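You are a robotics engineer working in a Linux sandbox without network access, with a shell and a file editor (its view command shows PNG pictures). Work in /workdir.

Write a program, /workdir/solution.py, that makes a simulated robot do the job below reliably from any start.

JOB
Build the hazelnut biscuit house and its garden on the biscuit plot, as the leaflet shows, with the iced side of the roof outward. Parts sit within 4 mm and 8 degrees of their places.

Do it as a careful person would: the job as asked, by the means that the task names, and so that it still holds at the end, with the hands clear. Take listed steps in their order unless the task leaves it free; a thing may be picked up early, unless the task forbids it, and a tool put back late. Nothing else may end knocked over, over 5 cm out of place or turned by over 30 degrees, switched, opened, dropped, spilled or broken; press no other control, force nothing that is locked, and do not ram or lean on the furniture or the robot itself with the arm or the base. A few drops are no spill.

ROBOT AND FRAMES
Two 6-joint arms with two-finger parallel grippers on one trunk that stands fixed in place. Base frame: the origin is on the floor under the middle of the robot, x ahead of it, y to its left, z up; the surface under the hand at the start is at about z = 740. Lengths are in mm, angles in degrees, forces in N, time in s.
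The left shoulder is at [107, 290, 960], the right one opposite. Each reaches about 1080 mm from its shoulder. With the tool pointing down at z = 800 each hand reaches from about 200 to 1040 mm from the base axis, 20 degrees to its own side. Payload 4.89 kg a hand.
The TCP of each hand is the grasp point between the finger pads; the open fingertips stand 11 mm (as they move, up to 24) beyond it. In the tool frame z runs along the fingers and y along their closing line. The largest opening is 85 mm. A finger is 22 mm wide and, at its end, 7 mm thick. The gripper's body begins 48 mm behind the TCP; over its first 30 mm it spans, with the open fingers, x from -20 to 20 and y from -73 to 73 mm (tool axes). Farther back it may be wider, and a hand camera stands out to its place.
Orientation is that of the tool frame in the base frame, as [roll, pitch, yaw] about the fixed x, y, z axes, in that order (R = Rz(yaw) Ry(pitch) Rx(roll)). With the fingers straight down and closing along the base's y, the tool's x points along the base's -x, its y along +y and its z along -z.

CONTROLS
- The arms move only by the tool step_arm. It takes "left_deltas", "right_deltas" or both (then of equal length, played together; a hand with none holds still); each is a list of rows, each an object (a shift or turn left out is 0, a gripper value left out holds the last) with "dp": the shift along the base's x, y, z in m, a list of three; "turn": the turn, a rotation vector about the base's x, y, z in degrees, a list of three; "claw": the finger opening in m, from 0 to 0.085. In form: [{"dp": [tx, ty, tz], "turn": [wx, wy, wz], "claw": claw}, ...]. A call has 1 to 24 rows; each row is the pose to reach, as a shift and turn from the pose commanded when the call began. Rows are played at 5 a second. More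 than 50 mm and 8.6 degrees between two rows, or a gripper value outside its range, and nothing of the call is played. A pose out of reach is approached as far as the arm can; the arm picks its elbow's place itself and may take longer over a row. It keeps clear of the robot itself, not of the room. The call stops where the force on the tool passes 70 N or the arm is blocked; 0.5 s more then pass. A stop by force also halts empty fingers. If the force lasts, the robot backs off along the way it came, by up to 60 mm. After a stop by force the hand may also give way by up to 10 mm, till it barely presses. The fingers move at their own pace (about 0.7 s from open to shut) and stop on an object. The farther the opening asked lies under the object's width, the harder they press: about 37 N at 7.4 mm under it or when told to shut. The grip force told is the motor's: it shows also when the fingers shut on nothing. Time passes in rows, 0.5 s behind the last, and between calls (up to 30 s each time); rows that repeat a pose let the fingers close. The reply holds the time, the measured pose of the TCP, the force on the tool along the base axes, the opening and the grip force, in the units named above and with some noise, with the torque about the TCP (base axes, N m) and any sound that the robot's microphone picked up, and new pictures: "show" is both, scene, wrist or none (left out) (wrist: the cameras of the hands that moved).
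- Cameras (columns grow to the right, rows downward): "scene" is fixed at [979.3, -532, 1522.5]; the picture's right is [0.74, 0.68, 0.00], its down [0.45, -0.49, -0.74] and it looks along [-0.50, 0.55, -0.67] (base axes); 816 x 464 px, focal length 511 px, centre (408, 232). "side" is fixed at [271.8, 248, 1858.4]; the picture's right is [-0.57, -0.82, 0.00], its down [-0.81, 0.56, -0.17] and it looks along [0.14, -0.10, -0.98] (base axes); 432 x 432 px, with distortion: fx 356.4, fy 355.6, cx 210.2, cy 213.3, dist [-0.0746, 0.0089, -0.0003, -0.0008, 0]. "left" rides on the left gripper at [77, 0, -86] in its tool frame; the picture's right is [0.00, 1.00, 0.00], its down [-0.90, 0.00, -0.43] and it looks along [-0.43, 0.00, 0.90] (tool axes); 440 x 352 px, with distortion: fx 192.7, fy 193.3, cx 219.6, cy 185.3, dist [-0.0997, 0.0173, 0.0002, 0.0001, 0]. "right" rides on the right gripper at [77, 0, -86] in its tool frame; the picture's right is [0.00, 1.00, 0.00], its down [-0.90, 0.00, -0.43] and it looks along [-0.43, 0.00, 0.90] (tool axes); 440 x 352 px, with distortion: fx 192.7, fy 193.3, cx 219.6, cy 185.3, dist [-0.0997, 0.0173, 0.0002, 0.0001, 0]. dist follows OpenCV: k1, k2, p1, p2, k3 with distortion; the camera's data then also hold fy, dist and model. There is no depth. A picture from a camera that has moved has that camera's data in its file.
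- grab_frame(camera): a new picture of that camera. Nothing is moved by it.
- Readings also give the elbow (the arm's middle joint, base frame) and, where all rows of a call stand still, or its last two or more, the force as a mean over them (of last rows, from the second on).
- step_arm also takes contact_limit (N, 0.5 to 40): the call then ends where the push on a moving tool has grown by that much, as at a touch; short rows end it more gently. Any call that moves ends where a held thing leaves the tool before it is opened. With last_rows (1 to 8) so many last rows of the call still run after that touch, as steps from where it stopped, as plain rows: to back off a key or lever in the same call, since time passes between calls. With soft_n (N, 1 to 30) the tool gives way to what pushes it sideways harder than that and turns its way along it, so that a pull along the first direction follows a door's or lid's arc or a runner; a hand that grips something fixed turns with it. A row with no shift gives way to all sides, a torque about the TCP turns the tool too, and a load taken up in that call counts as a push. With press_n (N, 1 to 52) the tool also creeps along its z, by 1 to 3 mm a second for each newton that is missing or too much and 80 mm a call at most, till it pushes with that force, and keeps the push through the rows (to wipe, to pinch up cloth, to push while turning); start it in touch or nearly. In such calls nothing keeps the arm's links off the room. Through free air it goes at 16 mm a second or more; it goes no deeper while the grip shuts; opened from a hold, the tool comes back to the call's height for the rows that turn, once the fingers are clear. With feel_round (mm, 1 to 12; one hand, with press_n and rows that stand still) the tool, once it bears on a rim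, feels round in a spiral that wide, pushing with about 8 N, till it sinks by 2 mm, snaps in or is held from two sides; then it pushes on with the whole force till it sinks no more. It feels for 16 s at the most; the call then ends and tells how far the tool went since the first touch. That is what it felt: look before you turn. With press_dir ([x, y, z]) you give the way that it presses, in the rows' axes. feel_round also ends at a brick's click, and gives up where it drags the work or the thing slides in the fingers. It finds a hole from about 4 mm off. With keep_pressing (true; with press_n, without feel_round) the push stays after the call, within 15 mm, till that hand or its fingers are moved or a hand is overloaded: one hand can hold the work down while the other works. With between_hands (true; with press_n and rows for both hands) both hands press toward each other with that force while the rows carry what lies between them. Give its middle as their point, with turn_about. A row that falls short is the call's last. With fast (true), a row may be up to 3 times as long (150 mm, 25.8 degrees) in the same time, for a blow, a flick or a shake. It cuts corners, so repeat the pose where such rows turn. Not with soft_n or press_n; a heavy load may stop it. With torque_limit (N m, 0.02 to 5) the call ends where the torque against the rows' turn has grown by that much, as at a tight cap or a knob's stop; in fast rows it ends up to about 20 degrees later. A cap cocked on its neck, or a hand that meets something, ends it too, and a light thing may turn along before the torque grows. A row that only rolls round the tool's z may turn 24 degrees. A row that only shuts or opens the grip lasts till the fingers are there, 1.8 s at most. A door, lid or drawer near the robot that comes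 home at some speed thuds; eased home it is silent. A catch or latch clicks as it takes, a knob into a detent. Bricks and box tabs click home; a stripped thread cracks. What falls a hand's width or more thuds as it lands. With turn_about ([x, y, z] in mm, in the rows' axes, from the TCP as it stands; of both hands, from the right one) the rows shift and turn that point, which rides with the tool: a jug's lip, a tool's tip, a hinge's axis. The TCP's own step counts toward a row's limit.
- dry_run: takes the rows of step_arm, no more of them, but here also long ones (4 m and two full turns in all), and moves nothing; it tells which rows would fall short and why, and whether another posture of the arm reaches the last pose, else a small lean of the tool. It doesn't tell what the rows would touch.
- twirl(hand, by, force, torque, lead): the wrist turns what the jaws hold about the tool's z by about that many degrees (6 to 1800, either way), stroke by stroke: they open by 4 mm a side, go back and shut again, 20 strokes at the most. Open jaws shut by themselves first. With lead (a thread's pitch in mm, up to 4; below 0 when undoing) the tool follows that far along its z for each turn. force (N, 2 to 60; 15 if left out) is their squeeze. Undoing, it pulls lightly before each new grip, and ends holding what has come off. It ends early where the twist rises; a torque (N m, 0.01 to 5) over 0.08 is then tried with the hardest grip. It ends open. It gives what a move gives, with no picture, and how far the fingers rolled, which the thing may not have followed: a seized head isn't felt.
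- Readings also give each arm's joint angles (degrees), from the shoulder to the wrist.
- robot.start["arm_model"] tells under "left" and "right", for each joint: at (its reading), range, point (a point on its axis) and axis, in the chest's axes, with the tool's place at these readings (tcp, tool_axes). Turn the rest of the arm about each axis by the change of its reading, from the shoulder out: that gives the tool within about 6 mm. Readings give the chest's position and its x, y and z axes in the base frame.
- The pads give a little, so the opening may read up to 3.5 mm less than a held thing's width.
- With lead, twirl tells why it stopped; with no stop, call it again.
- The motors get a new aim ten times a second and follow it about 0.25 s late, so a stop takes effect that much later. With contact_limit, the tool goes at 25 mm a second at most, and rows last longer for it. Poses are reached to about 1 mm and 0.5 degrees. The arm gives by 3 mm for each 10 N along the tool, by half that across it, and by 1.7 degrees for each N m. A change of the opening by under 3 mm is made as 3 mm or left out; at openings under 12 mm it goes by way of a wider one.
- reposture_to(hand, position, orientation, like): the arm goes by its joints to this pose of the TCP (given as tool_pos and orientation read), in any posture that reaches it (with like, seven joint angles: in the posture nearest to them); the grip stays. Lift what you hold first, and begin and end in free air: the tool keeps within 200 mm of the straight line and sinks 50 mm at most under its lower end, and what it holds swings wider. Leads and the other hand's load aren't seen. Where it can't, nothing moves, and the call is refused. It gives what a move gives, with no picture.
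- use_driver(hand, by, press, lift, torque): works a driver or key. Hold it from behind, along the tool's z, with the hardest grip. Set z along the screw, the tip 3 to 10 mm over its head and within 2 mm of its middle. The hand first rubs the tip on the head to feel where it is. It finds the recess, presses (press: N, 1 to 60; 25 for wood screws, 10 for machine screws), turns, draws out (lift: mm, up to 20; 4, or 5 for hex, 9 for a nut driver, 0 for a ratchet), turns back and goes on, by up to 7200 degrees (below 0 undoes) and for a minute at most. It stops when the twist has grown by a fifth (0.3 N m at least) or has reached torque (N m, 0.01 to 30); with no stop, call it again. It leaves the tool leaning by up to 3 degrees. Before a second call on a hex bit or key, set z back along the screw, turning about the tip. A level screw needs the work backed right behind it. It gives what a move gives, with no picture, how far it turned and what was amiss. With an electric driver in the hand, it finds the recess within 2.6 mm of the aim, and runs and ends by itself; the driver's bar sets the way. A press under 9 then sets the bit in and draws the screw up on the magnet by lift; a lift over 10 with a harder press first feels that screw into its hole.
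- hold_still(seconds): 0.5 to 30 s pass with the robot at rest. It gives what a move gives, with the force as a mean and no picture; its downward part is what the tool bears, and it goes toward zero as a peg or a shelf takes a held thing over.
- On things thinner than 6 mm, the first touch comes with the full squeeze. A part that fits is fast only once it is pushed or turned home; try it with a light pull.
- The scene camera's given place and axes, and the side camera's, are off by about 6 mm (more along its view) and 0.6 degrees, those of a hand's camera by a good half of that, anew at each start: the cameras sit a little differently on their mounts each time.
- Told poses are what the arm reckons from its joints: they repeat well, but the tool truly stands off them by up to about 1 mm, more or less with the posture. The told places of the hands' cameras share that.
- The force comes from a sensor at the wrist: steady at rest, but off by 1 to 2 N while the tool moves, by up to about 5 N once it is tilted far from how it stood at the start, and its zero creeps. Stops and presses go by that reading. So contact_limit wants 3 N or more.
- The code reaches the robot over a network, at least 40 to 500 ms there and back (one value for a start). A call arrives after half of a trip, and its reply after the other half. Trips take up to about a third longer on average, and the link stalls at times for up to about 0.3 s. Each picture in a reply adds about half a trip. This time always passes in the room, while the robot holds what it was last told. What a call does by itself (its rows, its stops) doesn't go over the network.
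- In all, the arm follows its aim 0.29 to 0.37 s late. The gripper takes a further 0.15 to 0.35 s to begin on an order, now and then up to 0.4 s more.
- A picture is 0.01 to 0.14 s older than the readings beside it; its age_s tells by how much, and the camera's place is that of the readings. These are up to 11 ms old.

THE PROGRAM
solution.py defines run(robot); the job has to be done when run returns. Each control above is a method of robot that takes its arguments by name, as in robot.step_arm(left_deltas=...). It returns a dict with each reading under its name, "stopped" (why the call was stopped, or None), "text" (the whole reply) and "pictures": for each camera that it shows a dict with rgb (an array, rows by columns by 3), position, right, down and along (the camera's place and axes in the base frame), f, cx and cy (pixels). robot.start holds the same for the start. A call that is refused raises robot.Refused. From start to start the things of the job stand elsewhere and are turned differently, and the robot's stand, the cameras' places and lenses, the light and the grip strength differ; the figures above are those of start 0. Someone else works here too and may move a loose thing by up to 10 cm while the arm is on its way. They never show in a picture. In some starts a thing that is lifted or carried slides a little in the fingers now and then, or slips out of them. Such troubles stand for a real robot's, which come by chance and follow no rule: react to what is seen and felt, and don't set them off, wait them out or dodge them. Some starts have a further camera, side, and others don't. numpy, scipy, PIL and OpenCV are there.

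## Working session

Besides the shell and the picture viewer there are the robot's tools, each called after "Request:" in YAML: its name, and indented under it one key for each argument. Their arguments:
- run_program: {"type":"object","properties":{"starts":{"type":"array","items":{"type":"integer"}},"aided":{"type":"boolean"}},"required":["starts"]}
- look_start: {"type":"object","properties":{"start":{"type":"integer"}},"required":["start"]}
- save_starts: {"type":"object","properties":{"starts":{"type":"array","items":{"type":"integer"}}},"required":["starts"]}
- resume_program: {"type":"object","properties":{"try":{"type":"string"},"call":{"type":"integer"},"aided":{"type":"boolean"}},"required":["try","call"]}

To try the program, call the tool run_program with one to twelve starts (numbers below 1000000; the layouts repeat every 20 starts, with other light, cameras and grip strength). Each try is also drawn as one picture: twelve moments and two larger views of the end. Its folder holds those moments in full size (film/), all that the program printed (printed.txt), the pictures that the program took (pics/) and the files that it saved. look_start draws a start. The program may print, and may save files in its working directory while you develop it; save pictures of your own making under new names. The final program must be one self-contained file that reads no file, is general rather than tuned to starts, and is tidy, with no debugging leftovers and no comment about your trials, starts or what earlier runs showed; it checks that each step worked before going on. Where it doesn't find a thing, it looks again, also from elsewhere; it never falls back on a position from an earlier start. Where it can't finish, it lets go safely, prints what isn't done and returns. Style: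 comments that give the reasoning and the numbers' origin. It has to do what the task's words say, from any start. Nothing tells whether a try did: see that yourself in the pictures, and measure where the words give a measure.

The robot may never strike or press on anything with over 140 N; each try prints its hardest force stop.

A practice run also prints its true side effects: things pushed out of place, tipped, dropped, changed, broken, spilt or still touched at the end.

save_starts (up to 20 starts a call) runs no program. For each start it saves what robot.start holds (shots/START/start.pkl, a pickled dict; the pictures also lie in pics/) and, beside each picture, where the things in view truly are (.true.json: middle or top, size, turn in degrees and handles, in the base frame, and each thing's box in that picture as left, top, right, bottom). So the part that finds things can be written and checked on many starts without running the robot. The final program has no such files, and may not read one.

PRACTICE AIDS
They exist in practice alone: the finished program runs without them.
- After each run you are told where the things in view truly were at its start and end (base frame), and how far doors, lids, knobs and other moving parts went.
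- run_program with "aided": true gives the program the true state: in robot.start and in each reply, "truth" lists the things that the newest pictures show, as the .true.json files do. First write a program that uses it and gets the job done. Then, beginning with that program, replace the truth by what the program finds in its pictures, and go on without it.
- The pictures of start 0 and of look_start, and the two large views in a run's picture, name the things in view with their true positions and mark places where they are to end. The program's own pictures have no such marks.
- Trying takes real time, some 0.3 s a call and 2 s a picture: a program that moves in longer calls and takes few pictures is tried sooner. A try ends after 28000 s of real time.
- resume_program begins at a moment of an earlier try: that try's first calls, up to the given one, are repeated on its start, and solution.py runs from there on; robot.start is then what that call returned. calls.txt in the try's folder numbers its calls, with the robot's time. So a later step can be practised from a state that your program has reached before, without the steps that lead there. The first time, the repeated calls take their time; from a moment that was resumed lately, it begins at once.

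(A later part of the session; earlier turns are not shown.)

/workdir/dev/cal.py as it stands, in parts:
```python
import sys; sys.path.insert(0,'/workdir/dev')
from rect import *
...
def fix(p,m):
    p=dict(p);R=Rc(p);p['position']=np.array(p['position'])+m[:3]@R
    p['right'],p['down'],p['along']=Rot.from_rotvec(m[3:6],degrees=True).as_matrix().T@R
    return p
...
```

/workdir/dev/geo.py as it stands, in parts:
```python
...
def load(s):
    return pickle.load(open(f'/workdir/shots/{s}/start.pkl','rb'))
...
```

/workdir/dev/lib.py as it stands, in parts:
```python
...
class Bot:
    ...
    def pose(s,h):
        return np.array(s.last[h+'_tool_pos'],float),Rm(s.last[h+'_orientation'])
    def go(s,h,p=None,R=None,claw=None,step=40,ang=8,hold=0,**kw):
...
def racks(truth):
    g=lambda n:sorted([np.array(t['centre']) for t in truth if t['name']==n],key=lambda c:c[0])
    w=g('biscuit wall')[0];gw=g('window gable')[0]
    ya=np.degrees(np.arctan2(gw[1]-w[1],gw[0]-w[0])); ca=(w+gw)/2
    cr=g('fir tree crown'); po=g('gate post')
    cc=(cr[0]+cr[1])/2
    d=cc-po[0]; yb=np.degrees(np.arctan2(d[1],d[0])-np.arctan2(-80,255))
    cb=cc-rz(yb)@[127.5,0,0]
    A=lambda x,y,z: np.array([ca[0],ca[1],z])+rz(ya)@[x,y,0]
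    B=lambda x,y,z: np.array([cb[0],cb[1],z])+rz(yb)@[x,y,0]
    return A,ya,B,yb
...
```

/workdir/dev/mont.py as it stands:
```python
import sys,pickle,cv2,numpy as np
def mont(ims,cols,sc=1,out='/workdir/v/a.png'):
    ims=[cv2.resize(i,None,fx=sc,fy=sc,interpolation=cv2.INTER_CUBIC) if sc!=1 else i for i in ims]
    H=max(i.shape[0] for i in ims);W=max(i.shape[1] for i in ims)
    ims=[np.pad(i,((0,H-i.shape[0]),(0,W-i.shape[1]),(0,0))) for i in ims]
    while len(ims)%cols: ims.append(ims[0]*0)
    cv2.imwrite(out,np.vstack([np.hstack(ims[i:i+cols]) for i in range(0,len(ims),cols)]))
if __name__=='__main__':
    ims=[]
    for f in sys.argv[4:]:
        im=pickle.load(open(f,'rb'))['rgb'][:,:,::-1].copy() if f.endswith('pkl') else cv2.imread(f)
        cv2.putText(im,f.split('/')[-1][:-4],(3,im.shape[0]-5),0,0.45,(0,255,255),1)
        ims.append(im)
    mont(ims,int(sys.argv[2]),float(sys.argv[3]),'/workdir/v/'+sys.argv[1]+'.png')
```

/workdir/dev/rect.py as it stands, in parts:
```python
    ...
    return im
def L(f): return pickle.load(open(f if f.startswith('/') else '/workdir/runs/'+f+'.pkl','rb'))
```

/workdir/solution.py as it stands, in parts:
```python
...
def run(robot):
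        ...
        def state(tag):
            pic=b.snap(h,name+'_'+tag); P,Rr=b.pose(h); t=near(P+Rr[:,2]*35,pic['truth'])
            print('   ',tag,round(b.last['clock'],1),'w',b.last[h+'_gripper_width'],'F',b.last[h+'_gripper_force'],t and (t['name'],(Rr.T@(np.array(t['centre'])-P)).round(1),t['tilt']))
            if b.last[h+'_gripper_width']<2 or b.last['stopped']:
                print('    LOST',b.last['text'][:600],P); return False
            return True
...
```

View /workdir/v/a.png

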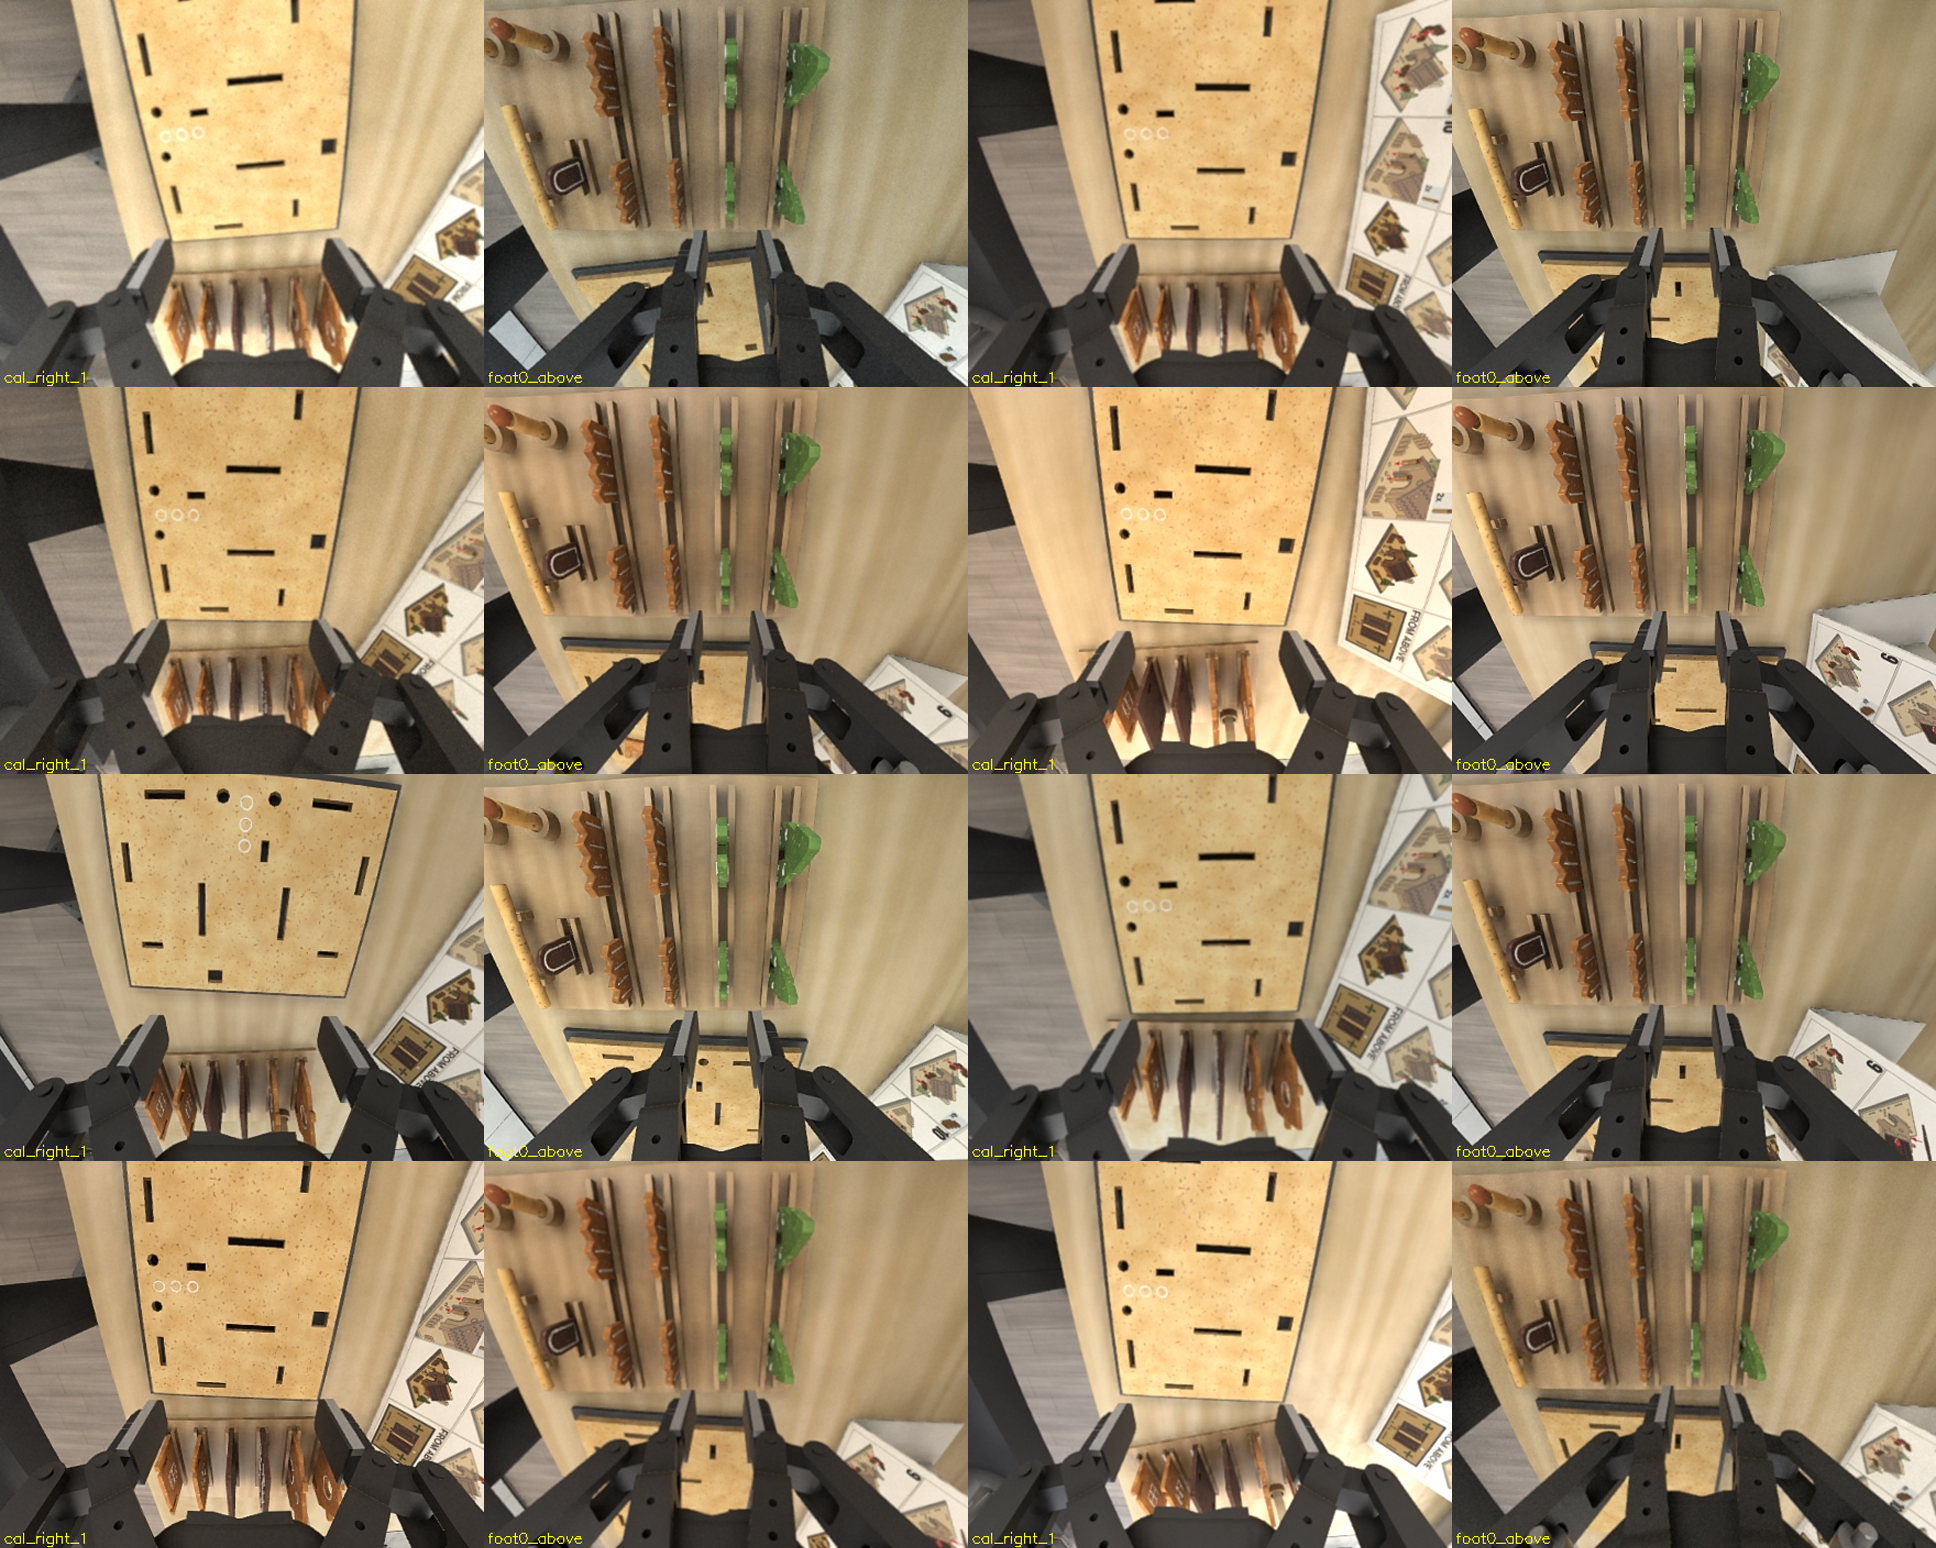

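```bash
mkdir -p /workdir/dev/parts; cd /workdir/dev; cat > parts/10_geo.py <<'EOF'
import itertools

import cv2
import numpy as np
from scipy.ndimage import maximum_filter
from scipy.spatial.transform import Rotation

# ----------------------------------------------------------------------------- frames

def frame(position=(0, 0, 0), axes=None):
    pose = np.eye(4)
    pose[:3, 3] = position
    if axes is not None:
        pose[:3, :3] = axes
    return pose


def shift(x=0.0, y=0.0, z=0.0):
    return frame((x, y, z))


def turn(x=0.0, y=0.0, z=0.0):
    """The frame of a rotation vector in degrees."""
    return frame(axes=cv2.Rodrigues(np.radians([x, y, z]).astype(float))[0])


def nudge(step):
    """The frame of a six-vector: shift, then rotation vector."""
    return shift(*step[:3]) @ turn(*step[3:])


def inverse(pose):
    return frame(-pose[:3, 3] @ pose[:3, :3], pose[:3, :3].T)


def carry(pose, points):
    return np.asarray(points, float) @ pose[:3, :3].T + pose[:3, 3]


def between(start, goal):
    """Shift and rotation vector, along the outer axes, that take one pose to another."""
    spin = Rotation.from_matrix(goal[:3, :3] @ start[:3, :3].T).as_rotvec(degrees=True)
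    return goal[:3, 3] - start[:3, 3], spin


def moved(pose, by, spin=(0, 0, 0)):
    return frame(pose[:3, 3] + by, turn(*spin)[:3, :3] @ pose[:3, :3])


def unit(vectors):
    return vectors / np.maximum(np.linalg.norm(vectors, axis=-1, keepdims=True), 1e-9)


def grid(*axes):
    return np.stack(np.meshgrid(*axes, indexing="ij"), -1).reshape(-1, len(axes)).astype(float)


def span(limit, step):
    count = int(round(limit / step))
    return np.arange(-count, count + 1) * step


def lookup(image, points):
    """Bilinear samples of an image at (column, row) points of any shape."""
    flat = np.asarray(points, np.float32).reshape(-1, 2)
    padded = np.vstack([flat, np.zeros((1024 - len(flat) % 1024, 2), np.float32)])
    values = cv2.remap(image, padded.reshape(-1, 1024, 2), None, cv2.INTER_LINEAR,
                       borderMode=cv2.BORDER_REPLICATE)
    return values.reshape(len(padded), -1)[:len(flat)].reshape(points.shape[:-1] + image.shape[2:])


# ----------------------------------------------------------------------------- shapes

PANEL = np.array([[1, 0, 0], [0, 0, -1], [0, 1, 0]], float)    # outline in x-z, thickness along y


class Shape:
    """A prism: an outline with holes, drawn out from `low` to `high`."""

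    MARGIN = 40

    def __init__(self, loops, low, high, colour=None, axes=np.eye(3), pitch=3.0):
        self.colour, self.low, self.high, self.axes = colour, low, high, axes
        self.loops = []
        for index, loop in enumerate(loops):
            loop = np.array(loop, float)
            anticlockwise = cv2.contourArea(loop.astype(np.float32), True) > 0
            self.loops.append(loop if anticlockwise == (index == 0) else loop[::-1])
        self.starts = np.vstack(self.loops)
        self.sides = np.vstack([np.roll(loop, -1, 0) - loop for loop in self.loops])
        self.least = np.append(self.starts.min(0), low)
        self.most = np.append(self.starts.max(0), high)
        self.centre = axes @ (self.least + self.most) / 2
        self.radius = np.linalg.norm(self.most - self.least) / 2
        self._make_field()
        self._make_edges(pitch)

    def _make_field(self):
        """Signed distance to the outline, in half millimetre cells."""
        self.corner = self.least[:2] - self.MARGIN
        size = np.ceil((self.most[:2] + self.MARGIN - self.corner) * 2).astype(int)
        mask = np.zeros(size[::-1], np.uint8)
        cv2.fillPoly(mask, [np.round((loop - self.corner) * 32).astype(np.int32) for loop in self.loops],
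                     1, shift=4)
        outside, inside = (cv2.distanceTransform(m, cv2.DIST_L2, 5) for m in (1 - mask, mask))
        self.field = np.where(mask > 0, 1 - inside, outside).astype(np.float32) / 2

    def _make_edges(self, pitch):
        """Points along all edges, each with its direction and the normals of its two faces."""
        def stations(length):
            count = max(1, round(length / pitch))
            return (np.arange(count) + 0.5) / count

        up, rows = np.array([0, 0, 1.0]), []
        for loop in self.loops:
            sides = np.roll(loop, -1, 0) - loop
            normals = unit(np.c_[sides[:, 1], -sides[:, 0], np.zeros(len(loop))])
            for start, side, normal, before in zip(loop, sides, normals, np.roll(normals, 1, 0)):
                for share in stations(np.linalg.norm(side)):
                    for height, face in ((self.low, -up), (self.high, up)):
                        rows.append([[*(start + share * side), height], unit(np.append(side, 0)), face, normal])
                if np.cross(before, normal)[2] > 0.05:
                    for share in stations(self.high - self.low):
                        rows.append([[*start, self.low + share * (self.high - self.low)], up, before, normal])
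        self.points, self.tangents, self.normals_a, self.normals_b = np.swapaxes(rows, 0, 1) @ self.axes.T
        flat = grid(*(a + stations(b - a) * (b - a) for a, b in zip(self.least[:2], self.most[:2])))
        flat = flat[self.outline_distance(flat) < -1.5]
        levels = self.low + stations((self.high - self.low) / 2.5) * (self.high - self.low)
        self.core = np.vstack([np.c_[flat, np.full(len(flat), z)] for z in levels]) @ self.axes.T

    def outline_distance(self, flat):
        return lookup(self.field, (flat - self.corner) * 2)

    def distance(self, points):
        """Signed distance to the solid; it levels off at MARGIN."""
        local = points @ self.axes
        across = self.outline_distance(local[..., :2])
        along = np.maximum(self.low - local[..., 2], local[..., 2] - self.high)
        return (np.hypot(np.maximum(across, 0), np.maximum(along, 0))
                + np.minimum(np.maximum(across, along), 0))

    def ray_hits(self, origin, rays):
        """How far each ray runs till it meets the solid, inf where it misses."""
        origin, rays = origin @ self.axes, rays @ self.axes
        depth = np.full(len(rays), np.inf)
        with np.errstate(divide="ignore", invalid="ignore"):
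            a, b = (self.least - origin) / rays, (self.most - origin) / rays
            enter, leave = np.minimum(a, b), np.maximum(a, b)
            near = np.flatnonzero((enter.max(1) <= leave.min(1)) & (leave.min(1) > 0))
            if not len(near):
                return depth
            rays, enter, leave = rays[near, :2], enter[near, 2], leave[near, 2]
            on_cap = self.outline_distance(origin[:2] + np.clip(enter, -1e4, 1e4)[:, None] * rays) < 0
            gap = self.starts - origin[:2]
            skew = rays[:, :1] * self.sides[:, 1] - rays[:, 1:] * self.sides[:, 0]
            run = (gap[:, 0] * self.sides[:, 1] - gap[:, 1] * self.sides[:, 0]) / skew
            share = (gap[:, 0] * rays[:, 1:] - gap[:, 1] * rays[:, :1]) / skew
            on_side = (share >= 0) & (share <= 1) & (run >= np.maximum(enter, 0)[:, None]) & (run <= leave[:, None])
        depth[near] = np.where(on_cap & (enter > 0), enter, np.where(on_side, run, np.inf).min(1))
        return depth


def box(x, y, width, height):
    return [(x + a * width / 2, y + b * height / 2) for a, b in ((-1, -1), (1, -1), (1, 1), (-1, 1))]


def arc(x, y, radius, degrees):
    return [(x + radius * np.cos(a), y + radius * np.sin(a)) for a in np.radians(degrees)]


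def ring(x, y, radius, corners=16):
    return arc(x, y, radius, (np.arange(corners) + 0.5) * 360 / corners)


def panel(right_half, colour, holes=()):
    """A symmetric biscuit panel, 7 mm thick, from the right half of its outline."""
    left_half = [(-x, z) for x, z in right_half[::-1] if x > 0]
    return Shape([list(right_half) + left_half, *holes], -3.5, 3.5, colour, PANEL)


def tab(half):
    return [(half - 2, -9), (half, -7), (half, 0)]


# Sizes as measured in rectified hand camera pictures.  A part's z = 0 is the level at which
# it stands on the biscuit (for the roof its middle, for a crown the foot's level).
GABLE = [(41.9, 0), (43.9, 2), (43.9, 34), (52.1, 34), (52.1, 2), (54.1, 0), (64, 0), (64, 56), (40.6, 79.4),
         (47.7, 86.5), (47.7, 89.3), (40.3, 96.7), (37.5, 96.7), (30.4, 89.6), (0, 120)]
ARCH = np.linspace(0, 75, 6)
SHAPES = {
    "wall": panel(tab(30) + [(62, 0), (62, 65), (52.1, 65), (50.1, 63), (50.1, 33.5), (41.9, 33.5), (41.9, 63),
                             (39.9, 65)], "orange"),
    "doorway gable": panel([(0, 47)] + arc(0, 33, 14, ARCH[::-1]) + [(14, 0)] + GABLE, "orange"),
    "window gable": panel(GABLE, "orange", [ring(0, 64.5, 12.5, 12)]),
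    "door": panel(tab(10) + [(14, 0)] + arc(0, 31, 14, ARCH) + [(0, 45)], "dark"),
    "roof": panel([(68, -48.5), (68, 48.5)], "dark", [box(x, 0, 8.8, 16) for x in (-46, 46)]),
    "foot": panel(tab(13) + [(26, 0), (26, 3), (17, 21.5), (21, 21.5), (11.5, 46), (6, 46), (4, 44), (4, 23)],
                  "green"),
    "crown": panel([(4, 24), (4, 2), (6, 0), (26, 0), (26, 3), (17.5, 22), (21.5, 22), (12, 46), (15, 46),
                    (0, 76)], "green"),
    "fence": panel(tab(20) + [(30, 0), (30, 25), (22.5, 32), (15, 25), (7.5, 32), (0, 25)], "orange"),
    "post": Shape([ring(0, 0, 6)], -9, 47, "golden"),
    "roll": Shape([ring(0, 0, 6)], -68, 68, "golden"),
    "chimney": Shape([box(0, 0, 18, 18)], -9, 116, "pale"),
}
SLOTS = [(-48, 15, 8, 61), (48, 15, 8, 61), (-112, 60, 27, 8), (112, 60, 27, 8), (32, 100, 19, 19),
         (-132, -35, 8, 41), (132, -35, 8, 41), (-85, -100, 41, 8), (85, -100, 41, 8), (-20, -51, 8, 21)]
BISCUIT = Shape([box(0, 0, 300, 240)] + [box(*slot) for slot in SLOTS]
                + [ring(x, -100, 7, 8) for x in (-26, 26)], -10, 0, "biscuit", pitch=4.0)
BOARD = Shape([box(0, 0, 320, 260)], -20, -10, pitch=10.0)


class Body:
    def __init__(self, kind, shape, pose):
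        self.kind, self.shape, self.pose = kind, shape, pose

    def at(self, pose):
        return Body(self.kind, self.shape, pose)

    @property
    def centre(self):
        return carry(self.pose, self.shape.centre)

    def distance(self, points):
        return self.shape.distance(carry(inverse(self.pose), points))


def part(kind, pose):
    return Body(kind, SHAPES[kind], pose)


def first_hits(bodies, origin, rays):
    """For each ray the distance to the nearest body, and that body's index (-1 for none)."""
    depths = [np.full(len(rays), 1e9)]
    for body in bodies:
        back = inverse(body.pose)
        depths.append(body.shape.ray_hits(carry(back, origin), rays @ back[:3, :3].T))
    return np.min(depths, 0), np.argmin(depths, 0) - 1

EOF
cat > parts/20_see.py <<'EOF'

# ----------------------------------------------------------------------------- the gripper

def gripper_boxes(opening):
    """The hand as boxes (least corner, most corner) in the tool frame.

    The jaws swing on links, so the tips come 13 mm forward as they shut.  The widths were
    measured in pictures of one hand taken by the other.
    """
    half, tip = opening / 2, fingertip(opening)
    boxes = [((-20, -45, -75), (20, 45, -48)), ((-38, -42, -150), (38, 42, -75)),
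             ((-57, -18, -122), (-30, 18, -83)), ((38, -22, -116), (100, 22, -83))]
    knuckle = min(half + 31, 68)
    for x, inner, outer, back, front in (
            (11, half, half + 7, 38, 0), (7.5, half, half + 14, 40, 6),
            (15, half + 4, half + 22, 47, 38), (16, half + 4, knuckle + 3, 58, 44),
            (19, 6, (knuckle + 70) / 2 + 3, 72, 58), (19.5, 6, 68, 100, 72)):
        for a, b in ((inner, outer), (-outer, -inner)):
            boxes.append(((-x, a, tip - back), (x, b, tip - front)))
    return np.array(boxes, float)


def fingertip(opening):
    """How far the tips stand beyond the TCP: 11 mm open, 24.5 mm shut, along the links' arc."""
    return float(np.interp(opening, [0, 12, 30, 50, 70, 85], [24.5, 24.5, 23.3, 20.5, 15.8, 11]))


# ----------------------------------------------------------------------------- pictures

class View:
    """A picture with its camera; `mount` is the correction found for the camera's told pose."""

    def __init__(self, picture, mount=np.eye(4), hands=()):
        self.rgb = np.asarray(picture["rgb"], np.float32)
        self.told = frame(picture["position"], np.array([picture[k] for k in ("right", "down", "along")], float).T)
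        self.mount = mount
        self.focal = np.array([picture["f"], picture.get("fy", picture["f"])], float)
        self.middle = np.array([picture["cx"], picture["cy"]], float)
        self.distortion = np.array(picture.get("dist", [0] * 5), float)
        self.maps = {}
        self.clear = self._mask(hands)

    @property
    def pose(self):
        return self.told @ self.mount

    def project(self, points, camera=None):
        local = carry(inverse(self.pose if camera is None else camera), points)
        flat = np.clip(local[..., :2] / np.maximum(local[..., 2:], 1e-3), -3, 3)
        x, y = flat[..., 0], flat[..., 1]
        r2 = x * x + y * y
        k1, k2, p1, p2, _ = self.distortion
        skew = np.stack([2 * p1 * x * y + p2 * (r2 + 2 * x * x), p1 * (r2 + 2 * y * y) + 2 * p2 * x * y], -1)
        near = np.minimum(r2, 3.0)                  # the lens model holds only inside the picture
        return (flat * (1 + k1 * near + k2 * near * near)[..., None] + skew) * self.focal + self.middle

    def _mask(self, hands):
        """1 where the picture shows the room, 0 on the hands and on the rim."""
        mask = np.zeros(self.rgb.shape[:2], np.uint8)
        for tool, opening in hands:
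            for least, most in gripper_boxes(opening)[4:]:
                corners = self.project(carry(tool, grid(*zip(least, most))))
                cv2.fillConvexPoly(mask, cv2.convexHull(np.round(corners).astype(np.int32)), 1)
            for least, most in gripper_boxes(opening)[:1]:
                corners = self.project(carry(tool, grid(*zip(least, most))))
                cv2.fillConvexPoly(mask, cv2.convexHull(np.round(corners).astype(np.int32)), 1)
        mask[[0, -1]] = mask[:, [0, -1]] = 1
        return 1 - cv2.dilate(mask, np.ones((7, 7), np.uint8)).astype(np.float32)

EOF
cat > dv.py <<'EOF'
import sys,glob,pickle,json,time
import numpy as np, cv2
np.set_printoptions(precision=2,suppress=True,linewidth=170)
_src=''.join(open(f).read() for f in sorted(glob.glob('/workdir/dev/parts/*.py')))
exec(compile(_src,'/workdir/dev/all.py','exec'))
open('/workdir/dev/all.py','w').write(_src)
sys.path.insert(0,'/workdir/dev')
from mont import mont
def L(f): return pickle.load(open(f if f.startswith('/') else '/workdir/runs/'+f+'.pkl','rb'))
def toolpose(r,h): return frame(r[h+'_tool_pos'],Rotation.from_euler('xyz',r[h+'_orientation'],degrees=True).as_matrix())
def oldview(f,mounts=None):
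    p=L(f); r=p['reading']
    h=min(('left','right'),key=lambda h:np.linalg.norm(carry(toolpose(r,h),[77,0,-86])-p['position']))
    v=View(p,np.eye(4) if mounts is None else mounts[h],[(toolpose(r,h),r[h+'_gripper_width'])]); v.hand=h; v.reading=r; v.truth=p.get('truth')
    return v
def canvas(v,sc=3,mask=False):
    im=np.clip(v.rgb,0,255).astype(np.uint8)[:,:,::-1].copy()
    if mask: im[v.clear<.5,0]=140
    return cv2.resize(im,None,fx=sc,fy=sc,interpolation=cv2.INTER_CUBIC)
def dots(im,uv,sc=3,col=(255,0,0),r=1):
    for u in uv:
        if abs(u).max()<2000: cv2.circle(im,tuple(int(x) for x in np.round(((u+.5)*sc-.5)*16)),r*16,col,-1,cv2.LINE_AA,4)
def wire(im,v,b,others=(),sc=3,col=(255,0,0)):
    P=carry(b.pose,b.shape.points); o=v.pose[:3,3]; d=P-o; n=np.linalg.norm(d,axis=1)
    dep,_=first_hits([b]+[x for x in others if x is not b],o,d/n[:,None])
    dots(im,v.project(P[dep>n-2]),sc,col)
def rect(v,T,ur,vr,S=5,g=10):
    a,b=np.meshgrid(np.arange(ur[0],ur[1],1/S),np.arange(vr[1],vr[0],-1/S))
    m=v.project(carry(T,np.stack([a,b,0*a],-1))).astype(np.float32)
    im=cv2.remap(np.clip(v.rgb,0,255).astype(np.uint8)[:,:,::-1],m,None,cv2.INTER_LANCZOS4)
    if g:
        ov=im.copy()
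        for x in range(int(np.ceil(ur[0]/g))*g,ur[1],g): cv2.line(ov,(int((x-ur[0])*S),0),(int((x-ur[0])*S),im.shape[0]),(255,0,0),1)
        for y in range(int(np.ceil(vr[0]/g))*g,vr[1],g): cv2.line(ov,(0,int((vr[1]-y)*S)),(im.shape[1],int((vr[1]-y)*S)),(255,0,0),1)
        im=cv2.addWeighted(im,.7,ov,.3,0)
        for x in range(int(np.ceil(ur[0]/(2*g)))*2*g,ur[1],2*g): cv2.putText(im,str(x),(int((x-ur[0])*S)+2,12),0,.4,(0,0,255))
        for y in range(int(np.ceil(vr[0]/(2*g)))*2*g,vr[1],2*g): cv2.putText(im,str(y),(2,int((vr[1]-y)*S)-2),0,.4,(0,0,255))
    return im
EOF
cat > t1.py <<'EOF'
from dv import *
m=pickle.load(open('m1.pkl','rb')); M={h:nudge(m[h]) for h in m}
ims=[]
for f in ['004_start1/cal_right_0','004_start1/fence_above','004_start1/wall_own']:
    v=oldview(f,M); ims.append(canvas(v,1.4,True))
mont(ims,3,1,'/workdir/v/a.png')
ims=[]
for n,k,top in [('foot','foot',802-757),('crown','crown',818-748),('door','door',802-757),('post','post',804-757),('fence','fence',794-757)]:
    v=oldview(f'004_start1/{n}_show1',M); T=toolpose(v.reading,'left')
    P=T@turn(180)@shift(0,0,-top)
    s=np.sign(carry(inverse(P),v.pose[:3,3])[1])
    im=rect(v,P@shift(0,3.5*s*(n!='post'),0)@frame(axes=PANEL),(-38,38),(-16,84),5)
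    if n!='post':
        for lp in SHAPES[k].loops: cv2.polylines(im,[np.round((lp*[1,-1]+[38,84])*5).astype(np.int32)],True,(0,0,255),1)
    ims.append(im)
mont(ims,5,1,'/workdir/v/b.png')
EOF
python3 t1.py
```

```text
(no output)
```

View /workdir/v/a.png

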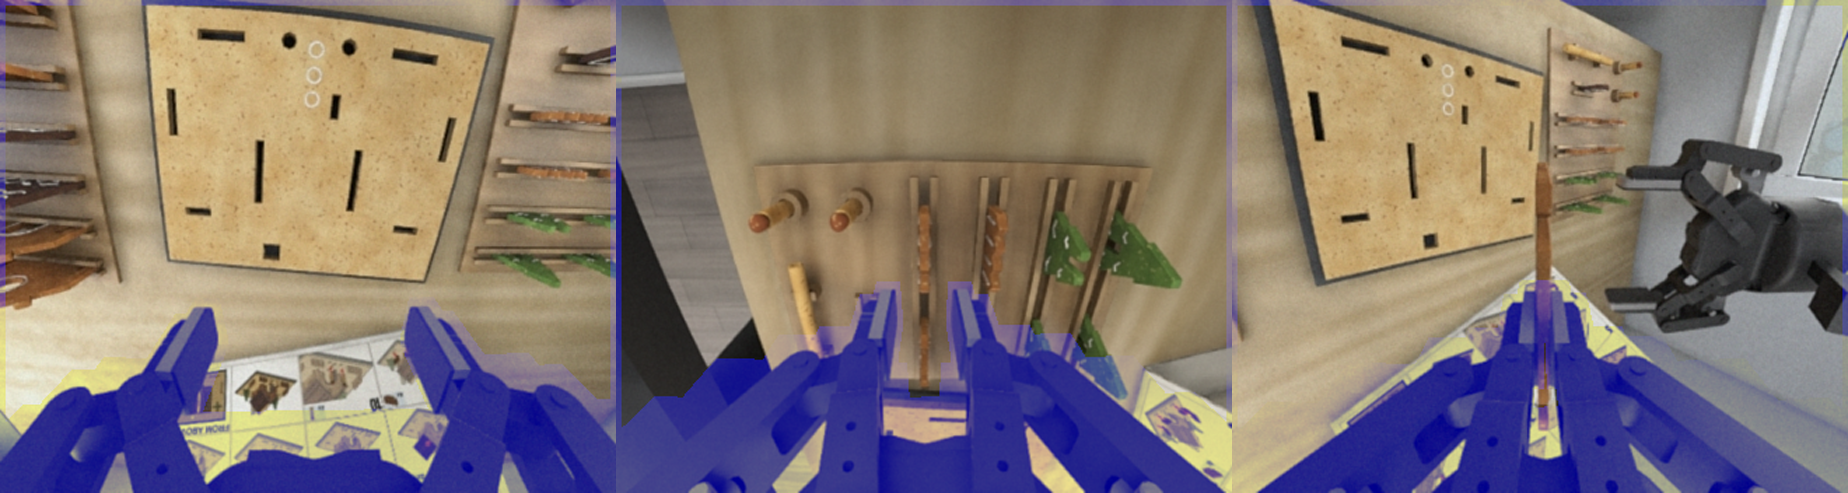

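View /workdir/v/b.png

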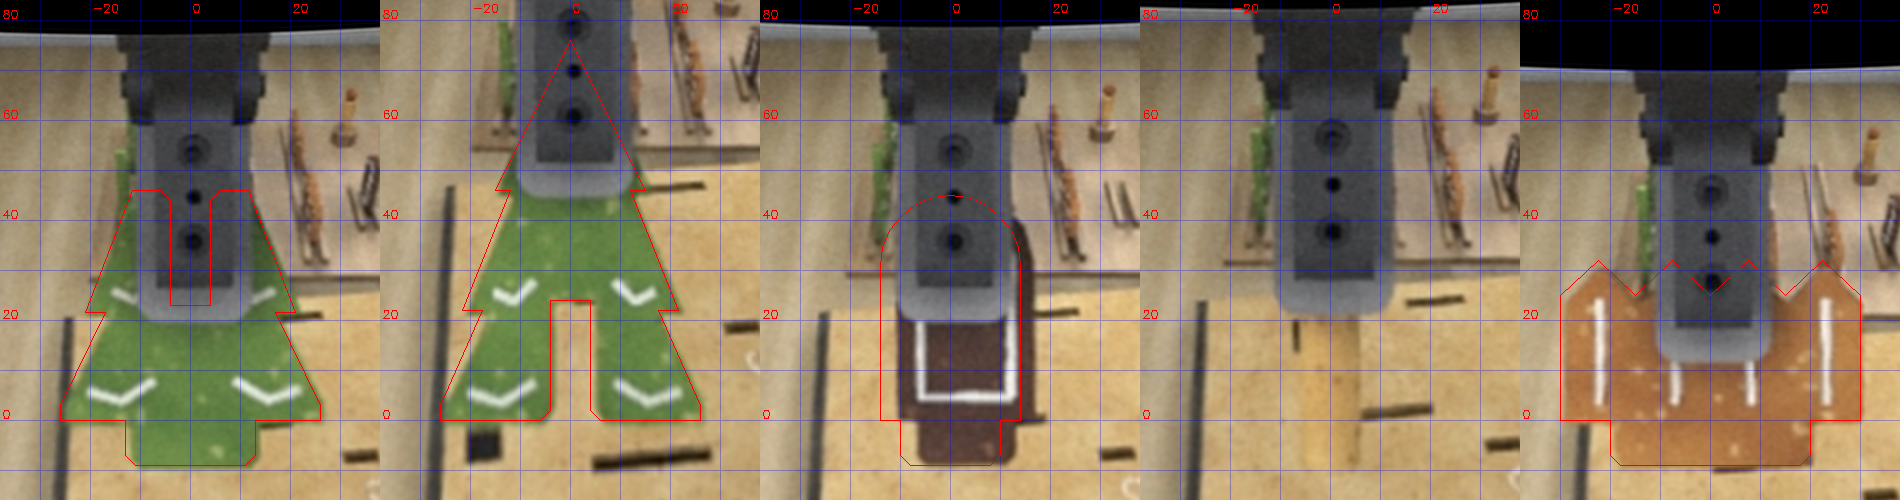

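```bash
cd /workdir/dev; cat > parts/25_fit.py <<'EOF'

class Outline:
    """The edge points of a body that a view shows, in the body's frame.

    A part counts with its silhouette only, since its faces differ little in shade; the
    plot counts with all rims of its top, since its slots are dark from every side.
    """

    def __init__(self, view, body, others):
        shape, eye = body.shape, view.pose[:3, 3]
        sight = carry(inverse(body.pose), eye) - shape.points
        is_plot = shape is BISCUIT
        if is_plot:
            keep, outward = shape.normals_a[:, 2] > 0.5, shape.normals_b
        else:
            keep = (shape.normals_a * sight).sum(1) * (shape.normals_b * sight).sum(1) < 0
            outward = shape.normals_a + shape.normals_b
        points, tangents, outward, sight = (a[keep] for a in (shape.points, shape.tangents, outward, sight))
        aside = unit(np.cross(tangents, sight))
        aside *= np.sign((aside * outward).sum(1))[:, None]
        depth = np.linalg.norm(sight, axis=1)
        aside *= depth[:, None] / view.focal[0]                     # about one pixel

        pixels = view.project(carry(body.pose, points))
        along = view.project(carry(body.pose, points + tangents)) - pixels
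        normals = unit(along[:, ::-1] * [1, -1])
        normals *= np.sign(((view.project(carry(body.pose, points + aside)) - pixels) * normals).sum(1))[:, None]
        keep = lookup(view.clear, pixels) > 0.9

        bodies = [body] + others
        hues = np.array([b.shape.colour for b in bodies] + [None], object)
        inner_depth, _ = first_hits(others, eye, unit(carry(body.pose, points - aside) - eye))
        outer_depth, outer = first_hits(others if is_plot else bodies, eye,
                                        unit(carry(body.pose, points + 2 * aside) - eye))
        keep &= np.minimum(inner_depth, outer_depth) > depth - 2
        if not is_plot:
            keep &= hues[outer] != shape.colour
        self.view, self.body = view, body
        self.points, self.normals = points[keep], normals[keep]
        # Points crowd on foreshortened edges; under 3 pixels apart they tell the same.
        self.weights = np.minimum(np.linalg.norm(along[keep], axis=1), 1.0)

    def contrast(self, poses):
        """For each pose of the body, how much more the inside is like it than the outside."""
        likeness = self.view.likeness(self.body.shape.colour)
        pixels = self.view.project(self.points @ np.swapaxes(poses[:, :3, :3], 1, 2) + poses[:, None, :3, 3])
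        step = 1.5 * self.normals
        return (lookup(likeness, pixels - step) - lookup(likeness, pixels + step)) @ self.weights

    def find(self, pixels, reach):
        """The edge next to each pixel, along its normal, and whether there is one."""
        steps = span(reach + 2, 0.5)
        spots = pixels[:, None] + self.normals[:, None] * steps[:, None]
        sideways = self.normals[:, None, ::-1] * [1, -1]
        colours = sum(lookup(self.view.rgb, spots + k * sideways) for k in (-0.7, 0, 0.7)) / 3
        like = lookup(self.view.likeness(self.body.shape.colour), spots)
        strength = np.linalg.norm(colours[:, 2:] + np.roll(colours, -1, 1)[:, 2:]
                                  - colours[:, :-2] - np.roll(colours, 1, 1)[:, :-2], axis=2)[:, 2:-2] / 3
        before, here, after = strength[:, :-2], strength[:, 1:-1], strength[:, 2:]
        falls = (like[:, :-6] - like[:, 6:])[:, 1:-1]
        merit = ((here >= before) & (here > after) & (here > 5) & (falls > 0.15)) * falls * np.sqrt(here)
        merit = merit * np.exp(-0.5 * (steps[4:-4] / reach) ** 2)
        rows, best = np.arange(len(pixels)), merit.argmax(1)
        a, b, c = before[rows, best], here[rows, best], after[rows, best]
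        offset = steps[4:-4][best] + 0.25 * np.clip((a - c) / np.minimum(a - 2 * b + c, -1e-6), -1, 1)
        return pixels + self.normals * offset[:, None], merit[rows, best] > 0


class Fit:
    """Moves a rigid group of bodies till their edges lie on those in the views."""

    def __init__(self, views, bodies, others=(), about=None):
        self.views, self.first = views, bodies
        self.others = [b for b in others if b not in bodies]
        self.about = frame(bodies[0].centre, bodies[0].pose[:3, :3]) if about is None else about
        self.step = np.zeros(12)                    # of the group about `about`, of the camera
        self.support = self.seen = 0.0

    def change(self, step=None):
        return self.about @ nudge((self.step if step is None else step)[:6]) @ inverse(self.about)

    @property
    def pose(self):
        return self.change() @ self.first[0].pose

    def outlines(self):
        bodies = [b.at(self.change() @ b.pose) for b in self.first]
        return [(old, Outline(view, new, [b for b in bodies if b is not new] + self.others))
                for view in self.views for old, new in zip(self.first, bodies)]

    def search(self, *ranges):
        """Tries every step of a grid (six lists of values) and takes the best."""
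        steps = self.step[:6] + grid(*ranges)
        changes = np.tile(np.eye(4), (len(steps), 1, 1))
        changes[:, :3, :3] = Rotation.from_rotvec(steps[:, 3:], degrees=True).as_matrix()
        changes[:, :3, 3] = steps[:, :3]
        changes = self.about @ changes @ inverse(self.about)
        scores = sum(outline.contrast(changes @ body.pose) for body, outline in self.outlines())
        self.step[:6] = steps[np.argmax(scores)]
        return self

    def refine(self, spread, reaches=(3, 2, 1.5), mount=(0,) * 6):
        """Robust least squares; `spread` is how far each of the six steps may be off, 0 holds it.

        Afterwards `seen` is the length of outline in view, in points, and `support` the share
        of it that has an edge within a pixel.
        """
        spread = np.array([*spread, *mount], float)
        free, prior = np.flatnonzero(spread), self.step.copy()
        for reach in reaches:
            outlines = [(body, outline) for body, outline in self.outlines() if len(outline.points)]
            if not outlines:
                self.support = self.seen = 0.0
                return self

            def pixels(step):
                change, camera = self.change(step), nudge(step[6:])
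                return [o.view.project(carry(change @ body.pose, o.points), o.view.pose @ camera)
                        for body, o in outlines]

            edges, found = (np.concatenate(a) for a in zip(
                *(o.find(p, reach) for (_, o), p in zip(outlines, pixels(self.step)))))
            normals, weights = (np.concatenate(a) for a in zip(*((o.normals, o.weights) for _, o in outlines)))

            def misses(step):
                return ((np.concatenate(pixels(step)) - edges) * normals).sum(1)

            miss = misses(self.step)
            slopes = np.array([(misses(self.step + 0.05 * np.eye(12)[k]) - miss) / 0.05 for k in free])
            slopes, update = slopes.reshape(len(free), len(miss)), np.zeros(len(free))
            for scale in np.array([1.0, 0.6, 0.4, 0.3, 0.25]) * reach:
                # Neighbouring points share their errors, so each counts as good to one pixel only.
                trust = slopes * weights * found / (1 + ((miss + update @ slopes) / scale) ** 2) ** 2
                stiffness = 1 / spread[free] ** 2
                update = np.linalg.solve(trust @ slopes.T + np.diag(stiffness),
                                         stiffness * (prior - self.step)[free] - trust @ miss)
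            self.step[free] += update
            self.seen = weights.sum()
            self.support = weights @ (found & (abs(miss + update @ slopes) < 1.0)) / self.seen
            self.miss = (miss + update @ slopes)[found]
        return self

EOF
cat >> dv.py <<'EOF'
def truthframes(truth):
    g=lambda n:sorted([np.array(t['centre']) for t in truth if t['name']==n],key=lambda c:c[0])
    w=g('biscuit wall')[0];gw=g('window gable')[0]
    ya=np.degrees(np.arctan2(gw[1]-w[1],gw[0]-w[0])); ca=(w+gw)/2
    cr=g('fir tree crown'); po=g('gate post')
    cc=(cr[0]+cr[1])/2
    d=cc-po[0]; yb=np.degrees(np.arctan2(d[1],d[0])-np.arctan2(-80,255))
    pl=[t for t in truth if t['name']=='biscuit plot'][0]
    return shift(*pl['centre'][:2],760)@turn(z=pl['yaw']),shift(ca[0],ca[1],748)@turn(z=ya),shift(cc[0],cc[1],748)@turn(z=yb)@shift(-127.5)
def truthof(s): return json.load(open(glob.glob(f'/workdir/shots/{s%20}/pics/*scene.true.json')[0]))['things']
def rackparts(A,B):
    S=lambda x,y,z: shift(x,y,z)@turn(z=-90)
    a=[('wall',S(-127.5,0,9)),('wall',S(-76.5,0,9)),('roof',S(-25.5,0,48.5)),('roof',S(25.5,0,48.5)),('doorway gable',S(76.5,0,0)),('window gable',S(127.5,0,0)),('chimney',S(97,-102,9))]
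    b=[('roll',shift(-127.5,-32,16)@turn(90)),('door',S(-76.5,-35,9)),('post',S(-127.5,80,9)),('post',S(-76.5,80,9))]+[(k,S(x,y,z)) for k,x,z in (('fence',-25.5,9),('fence',25.5,9),('foot',76.5,9),('crown',127.5,0)) for y in (-50,50)]
    return [part(k,A@T) for k,T in a],[part(k,B@T) for k,T in b]
EOF
cat > t2.py <<'EOF'
from dv import *
View.likeness=lambda s,c: np.clip(s.rgb[...,:2].mean(2)/np.percentile(s.rgb[...,:2].mean(2),70),0,1)
MM={}
for s in range(8,16):
    P,A,B=truthframes(truthof(s)); a,b=rackparts(A,B); MM[s]={}
    for h in ('right','left'):
        vs=[oldview(f'009_start{s}/cal_{h}_{k}') for k in range(4)]
        t=time.time()
        f=Fit(vs,[Body('plot',BISCUIT,P)],a+b,P).refine([9,9,3,.3,.3,5],(8,5,3,2,1.5),mount=[4,4,4,.6,.6,.6])
        print(s,h,f.step,round(f.support,2),round(f.seen),round(np.median(abs(f.miss))*1.48,2),round(time.time()-t,2))
        MM[s][h]=nudge(f.step[6:]); MM[s]['plot']=f.pose
pickle.dump(MM,open('mm.pkl','wb'))
EOF
python3 t2.py
```

```text
8 right [-0.36 -0.78 -0.93  0.08 -0.03  0.01 -3.55 -0.12  3.72 -0.11  0.11  0.17] 0.99 1336 0.29 0.32
8 left [-0.59  1.   -0.22 -0.03  0.03  0.17 -2.47 -2.22  2.68 -0.23 -0.43  0.11] 0.99 1337 0.16 0.31
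9 right [-0.16  0.3  -1.    0.09  0.07 -0.12 -0.05 -3.61 -1.08  0.05  0.1  -0.24] 0.99 1325 0.22 0.32
9 left [-0.68 -0.48  0.38 -0.    0.06 -0.35  3.86 -0.51 -5.53  0.06  0.39  0.32] 1.0 1329 0.15 0.31
10 right [ 1.18 -1.2  -0.3   0.08 -0.04  0.09  1.8   2.45 -4.15 -0.32  0.16  0.16] 0.99 1327 0.21 0.3
10 left [ 0.56  0.35  0.17  0.09 -0.06  0.37 -0.79  1.91 -1.16 -0.04  0.32 -0.3 ] 1.0 1327 0.16 0.28
11 right [-0.46  0.95  0.01  0.02 -0.01 -0.1   1.52 -2.97  0.39 -0.34  0.31 -0.2 ] 1.0 1331 0.17 0.27
11 left [ 0.02  0.44  1.46  0.12 -0.   -0.06  2.42  2.02 -1.84 -0.13 -0.03 -0.11] 1.0 1333 0.15 0.27
12 right [ 0.45  1.3   0.91 -0.02  0.01  0.18  0.25 -0.74  4.4  -0.22 -0.32 -0.43] 0.99 1391 0.15 0.27
12 left [-0.12 -0.12  0.35  0.02  0.04  0.26  1.92 -5.57  4.38 -0.17  0.18  0.02] 1.0 1422 0.14 0.27
13 right [ 0.78 -0.18 -0.82  0.01  0.02  0.19 -2.5  -2.1   5.2   0.09 -0.12  0.07] 1.0 1327 0.24 0.26
13 left [-0.94  0.91 -0.15  0.08  0.02  0.52  4.23 -2.04  0.4   0.08  0.11 -0.41] 1.0 1331 0.14 0.25
14 right [ 0.47 -1.13  0.71 -0.02  0.02 -0.11  1.8   0.61  2.28 -0.3  -0.26  0.22] 1.0 1332 0.15 0.26
14 left [ 0.37  0.54 -0.22  0.11  0.03 -0.6   4.1  -1.53 -0.28 -0.   -0.2   0.05] 1.0 1329 0.22 0.26
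15 right [ 1.5   1.38 -0.07  0.01  0.03 -0.22  3.03 -3.09 -4.   -0.21 -0.13 -0.07] 1.0 1334 0.17 0.25
15 left [-0.64  0.11  1.22  0.09  0.1  -0.13 -1.76  1.   -7.67 -0.07  0.09  0.26] 1.0 1334 0.19 0.26
```

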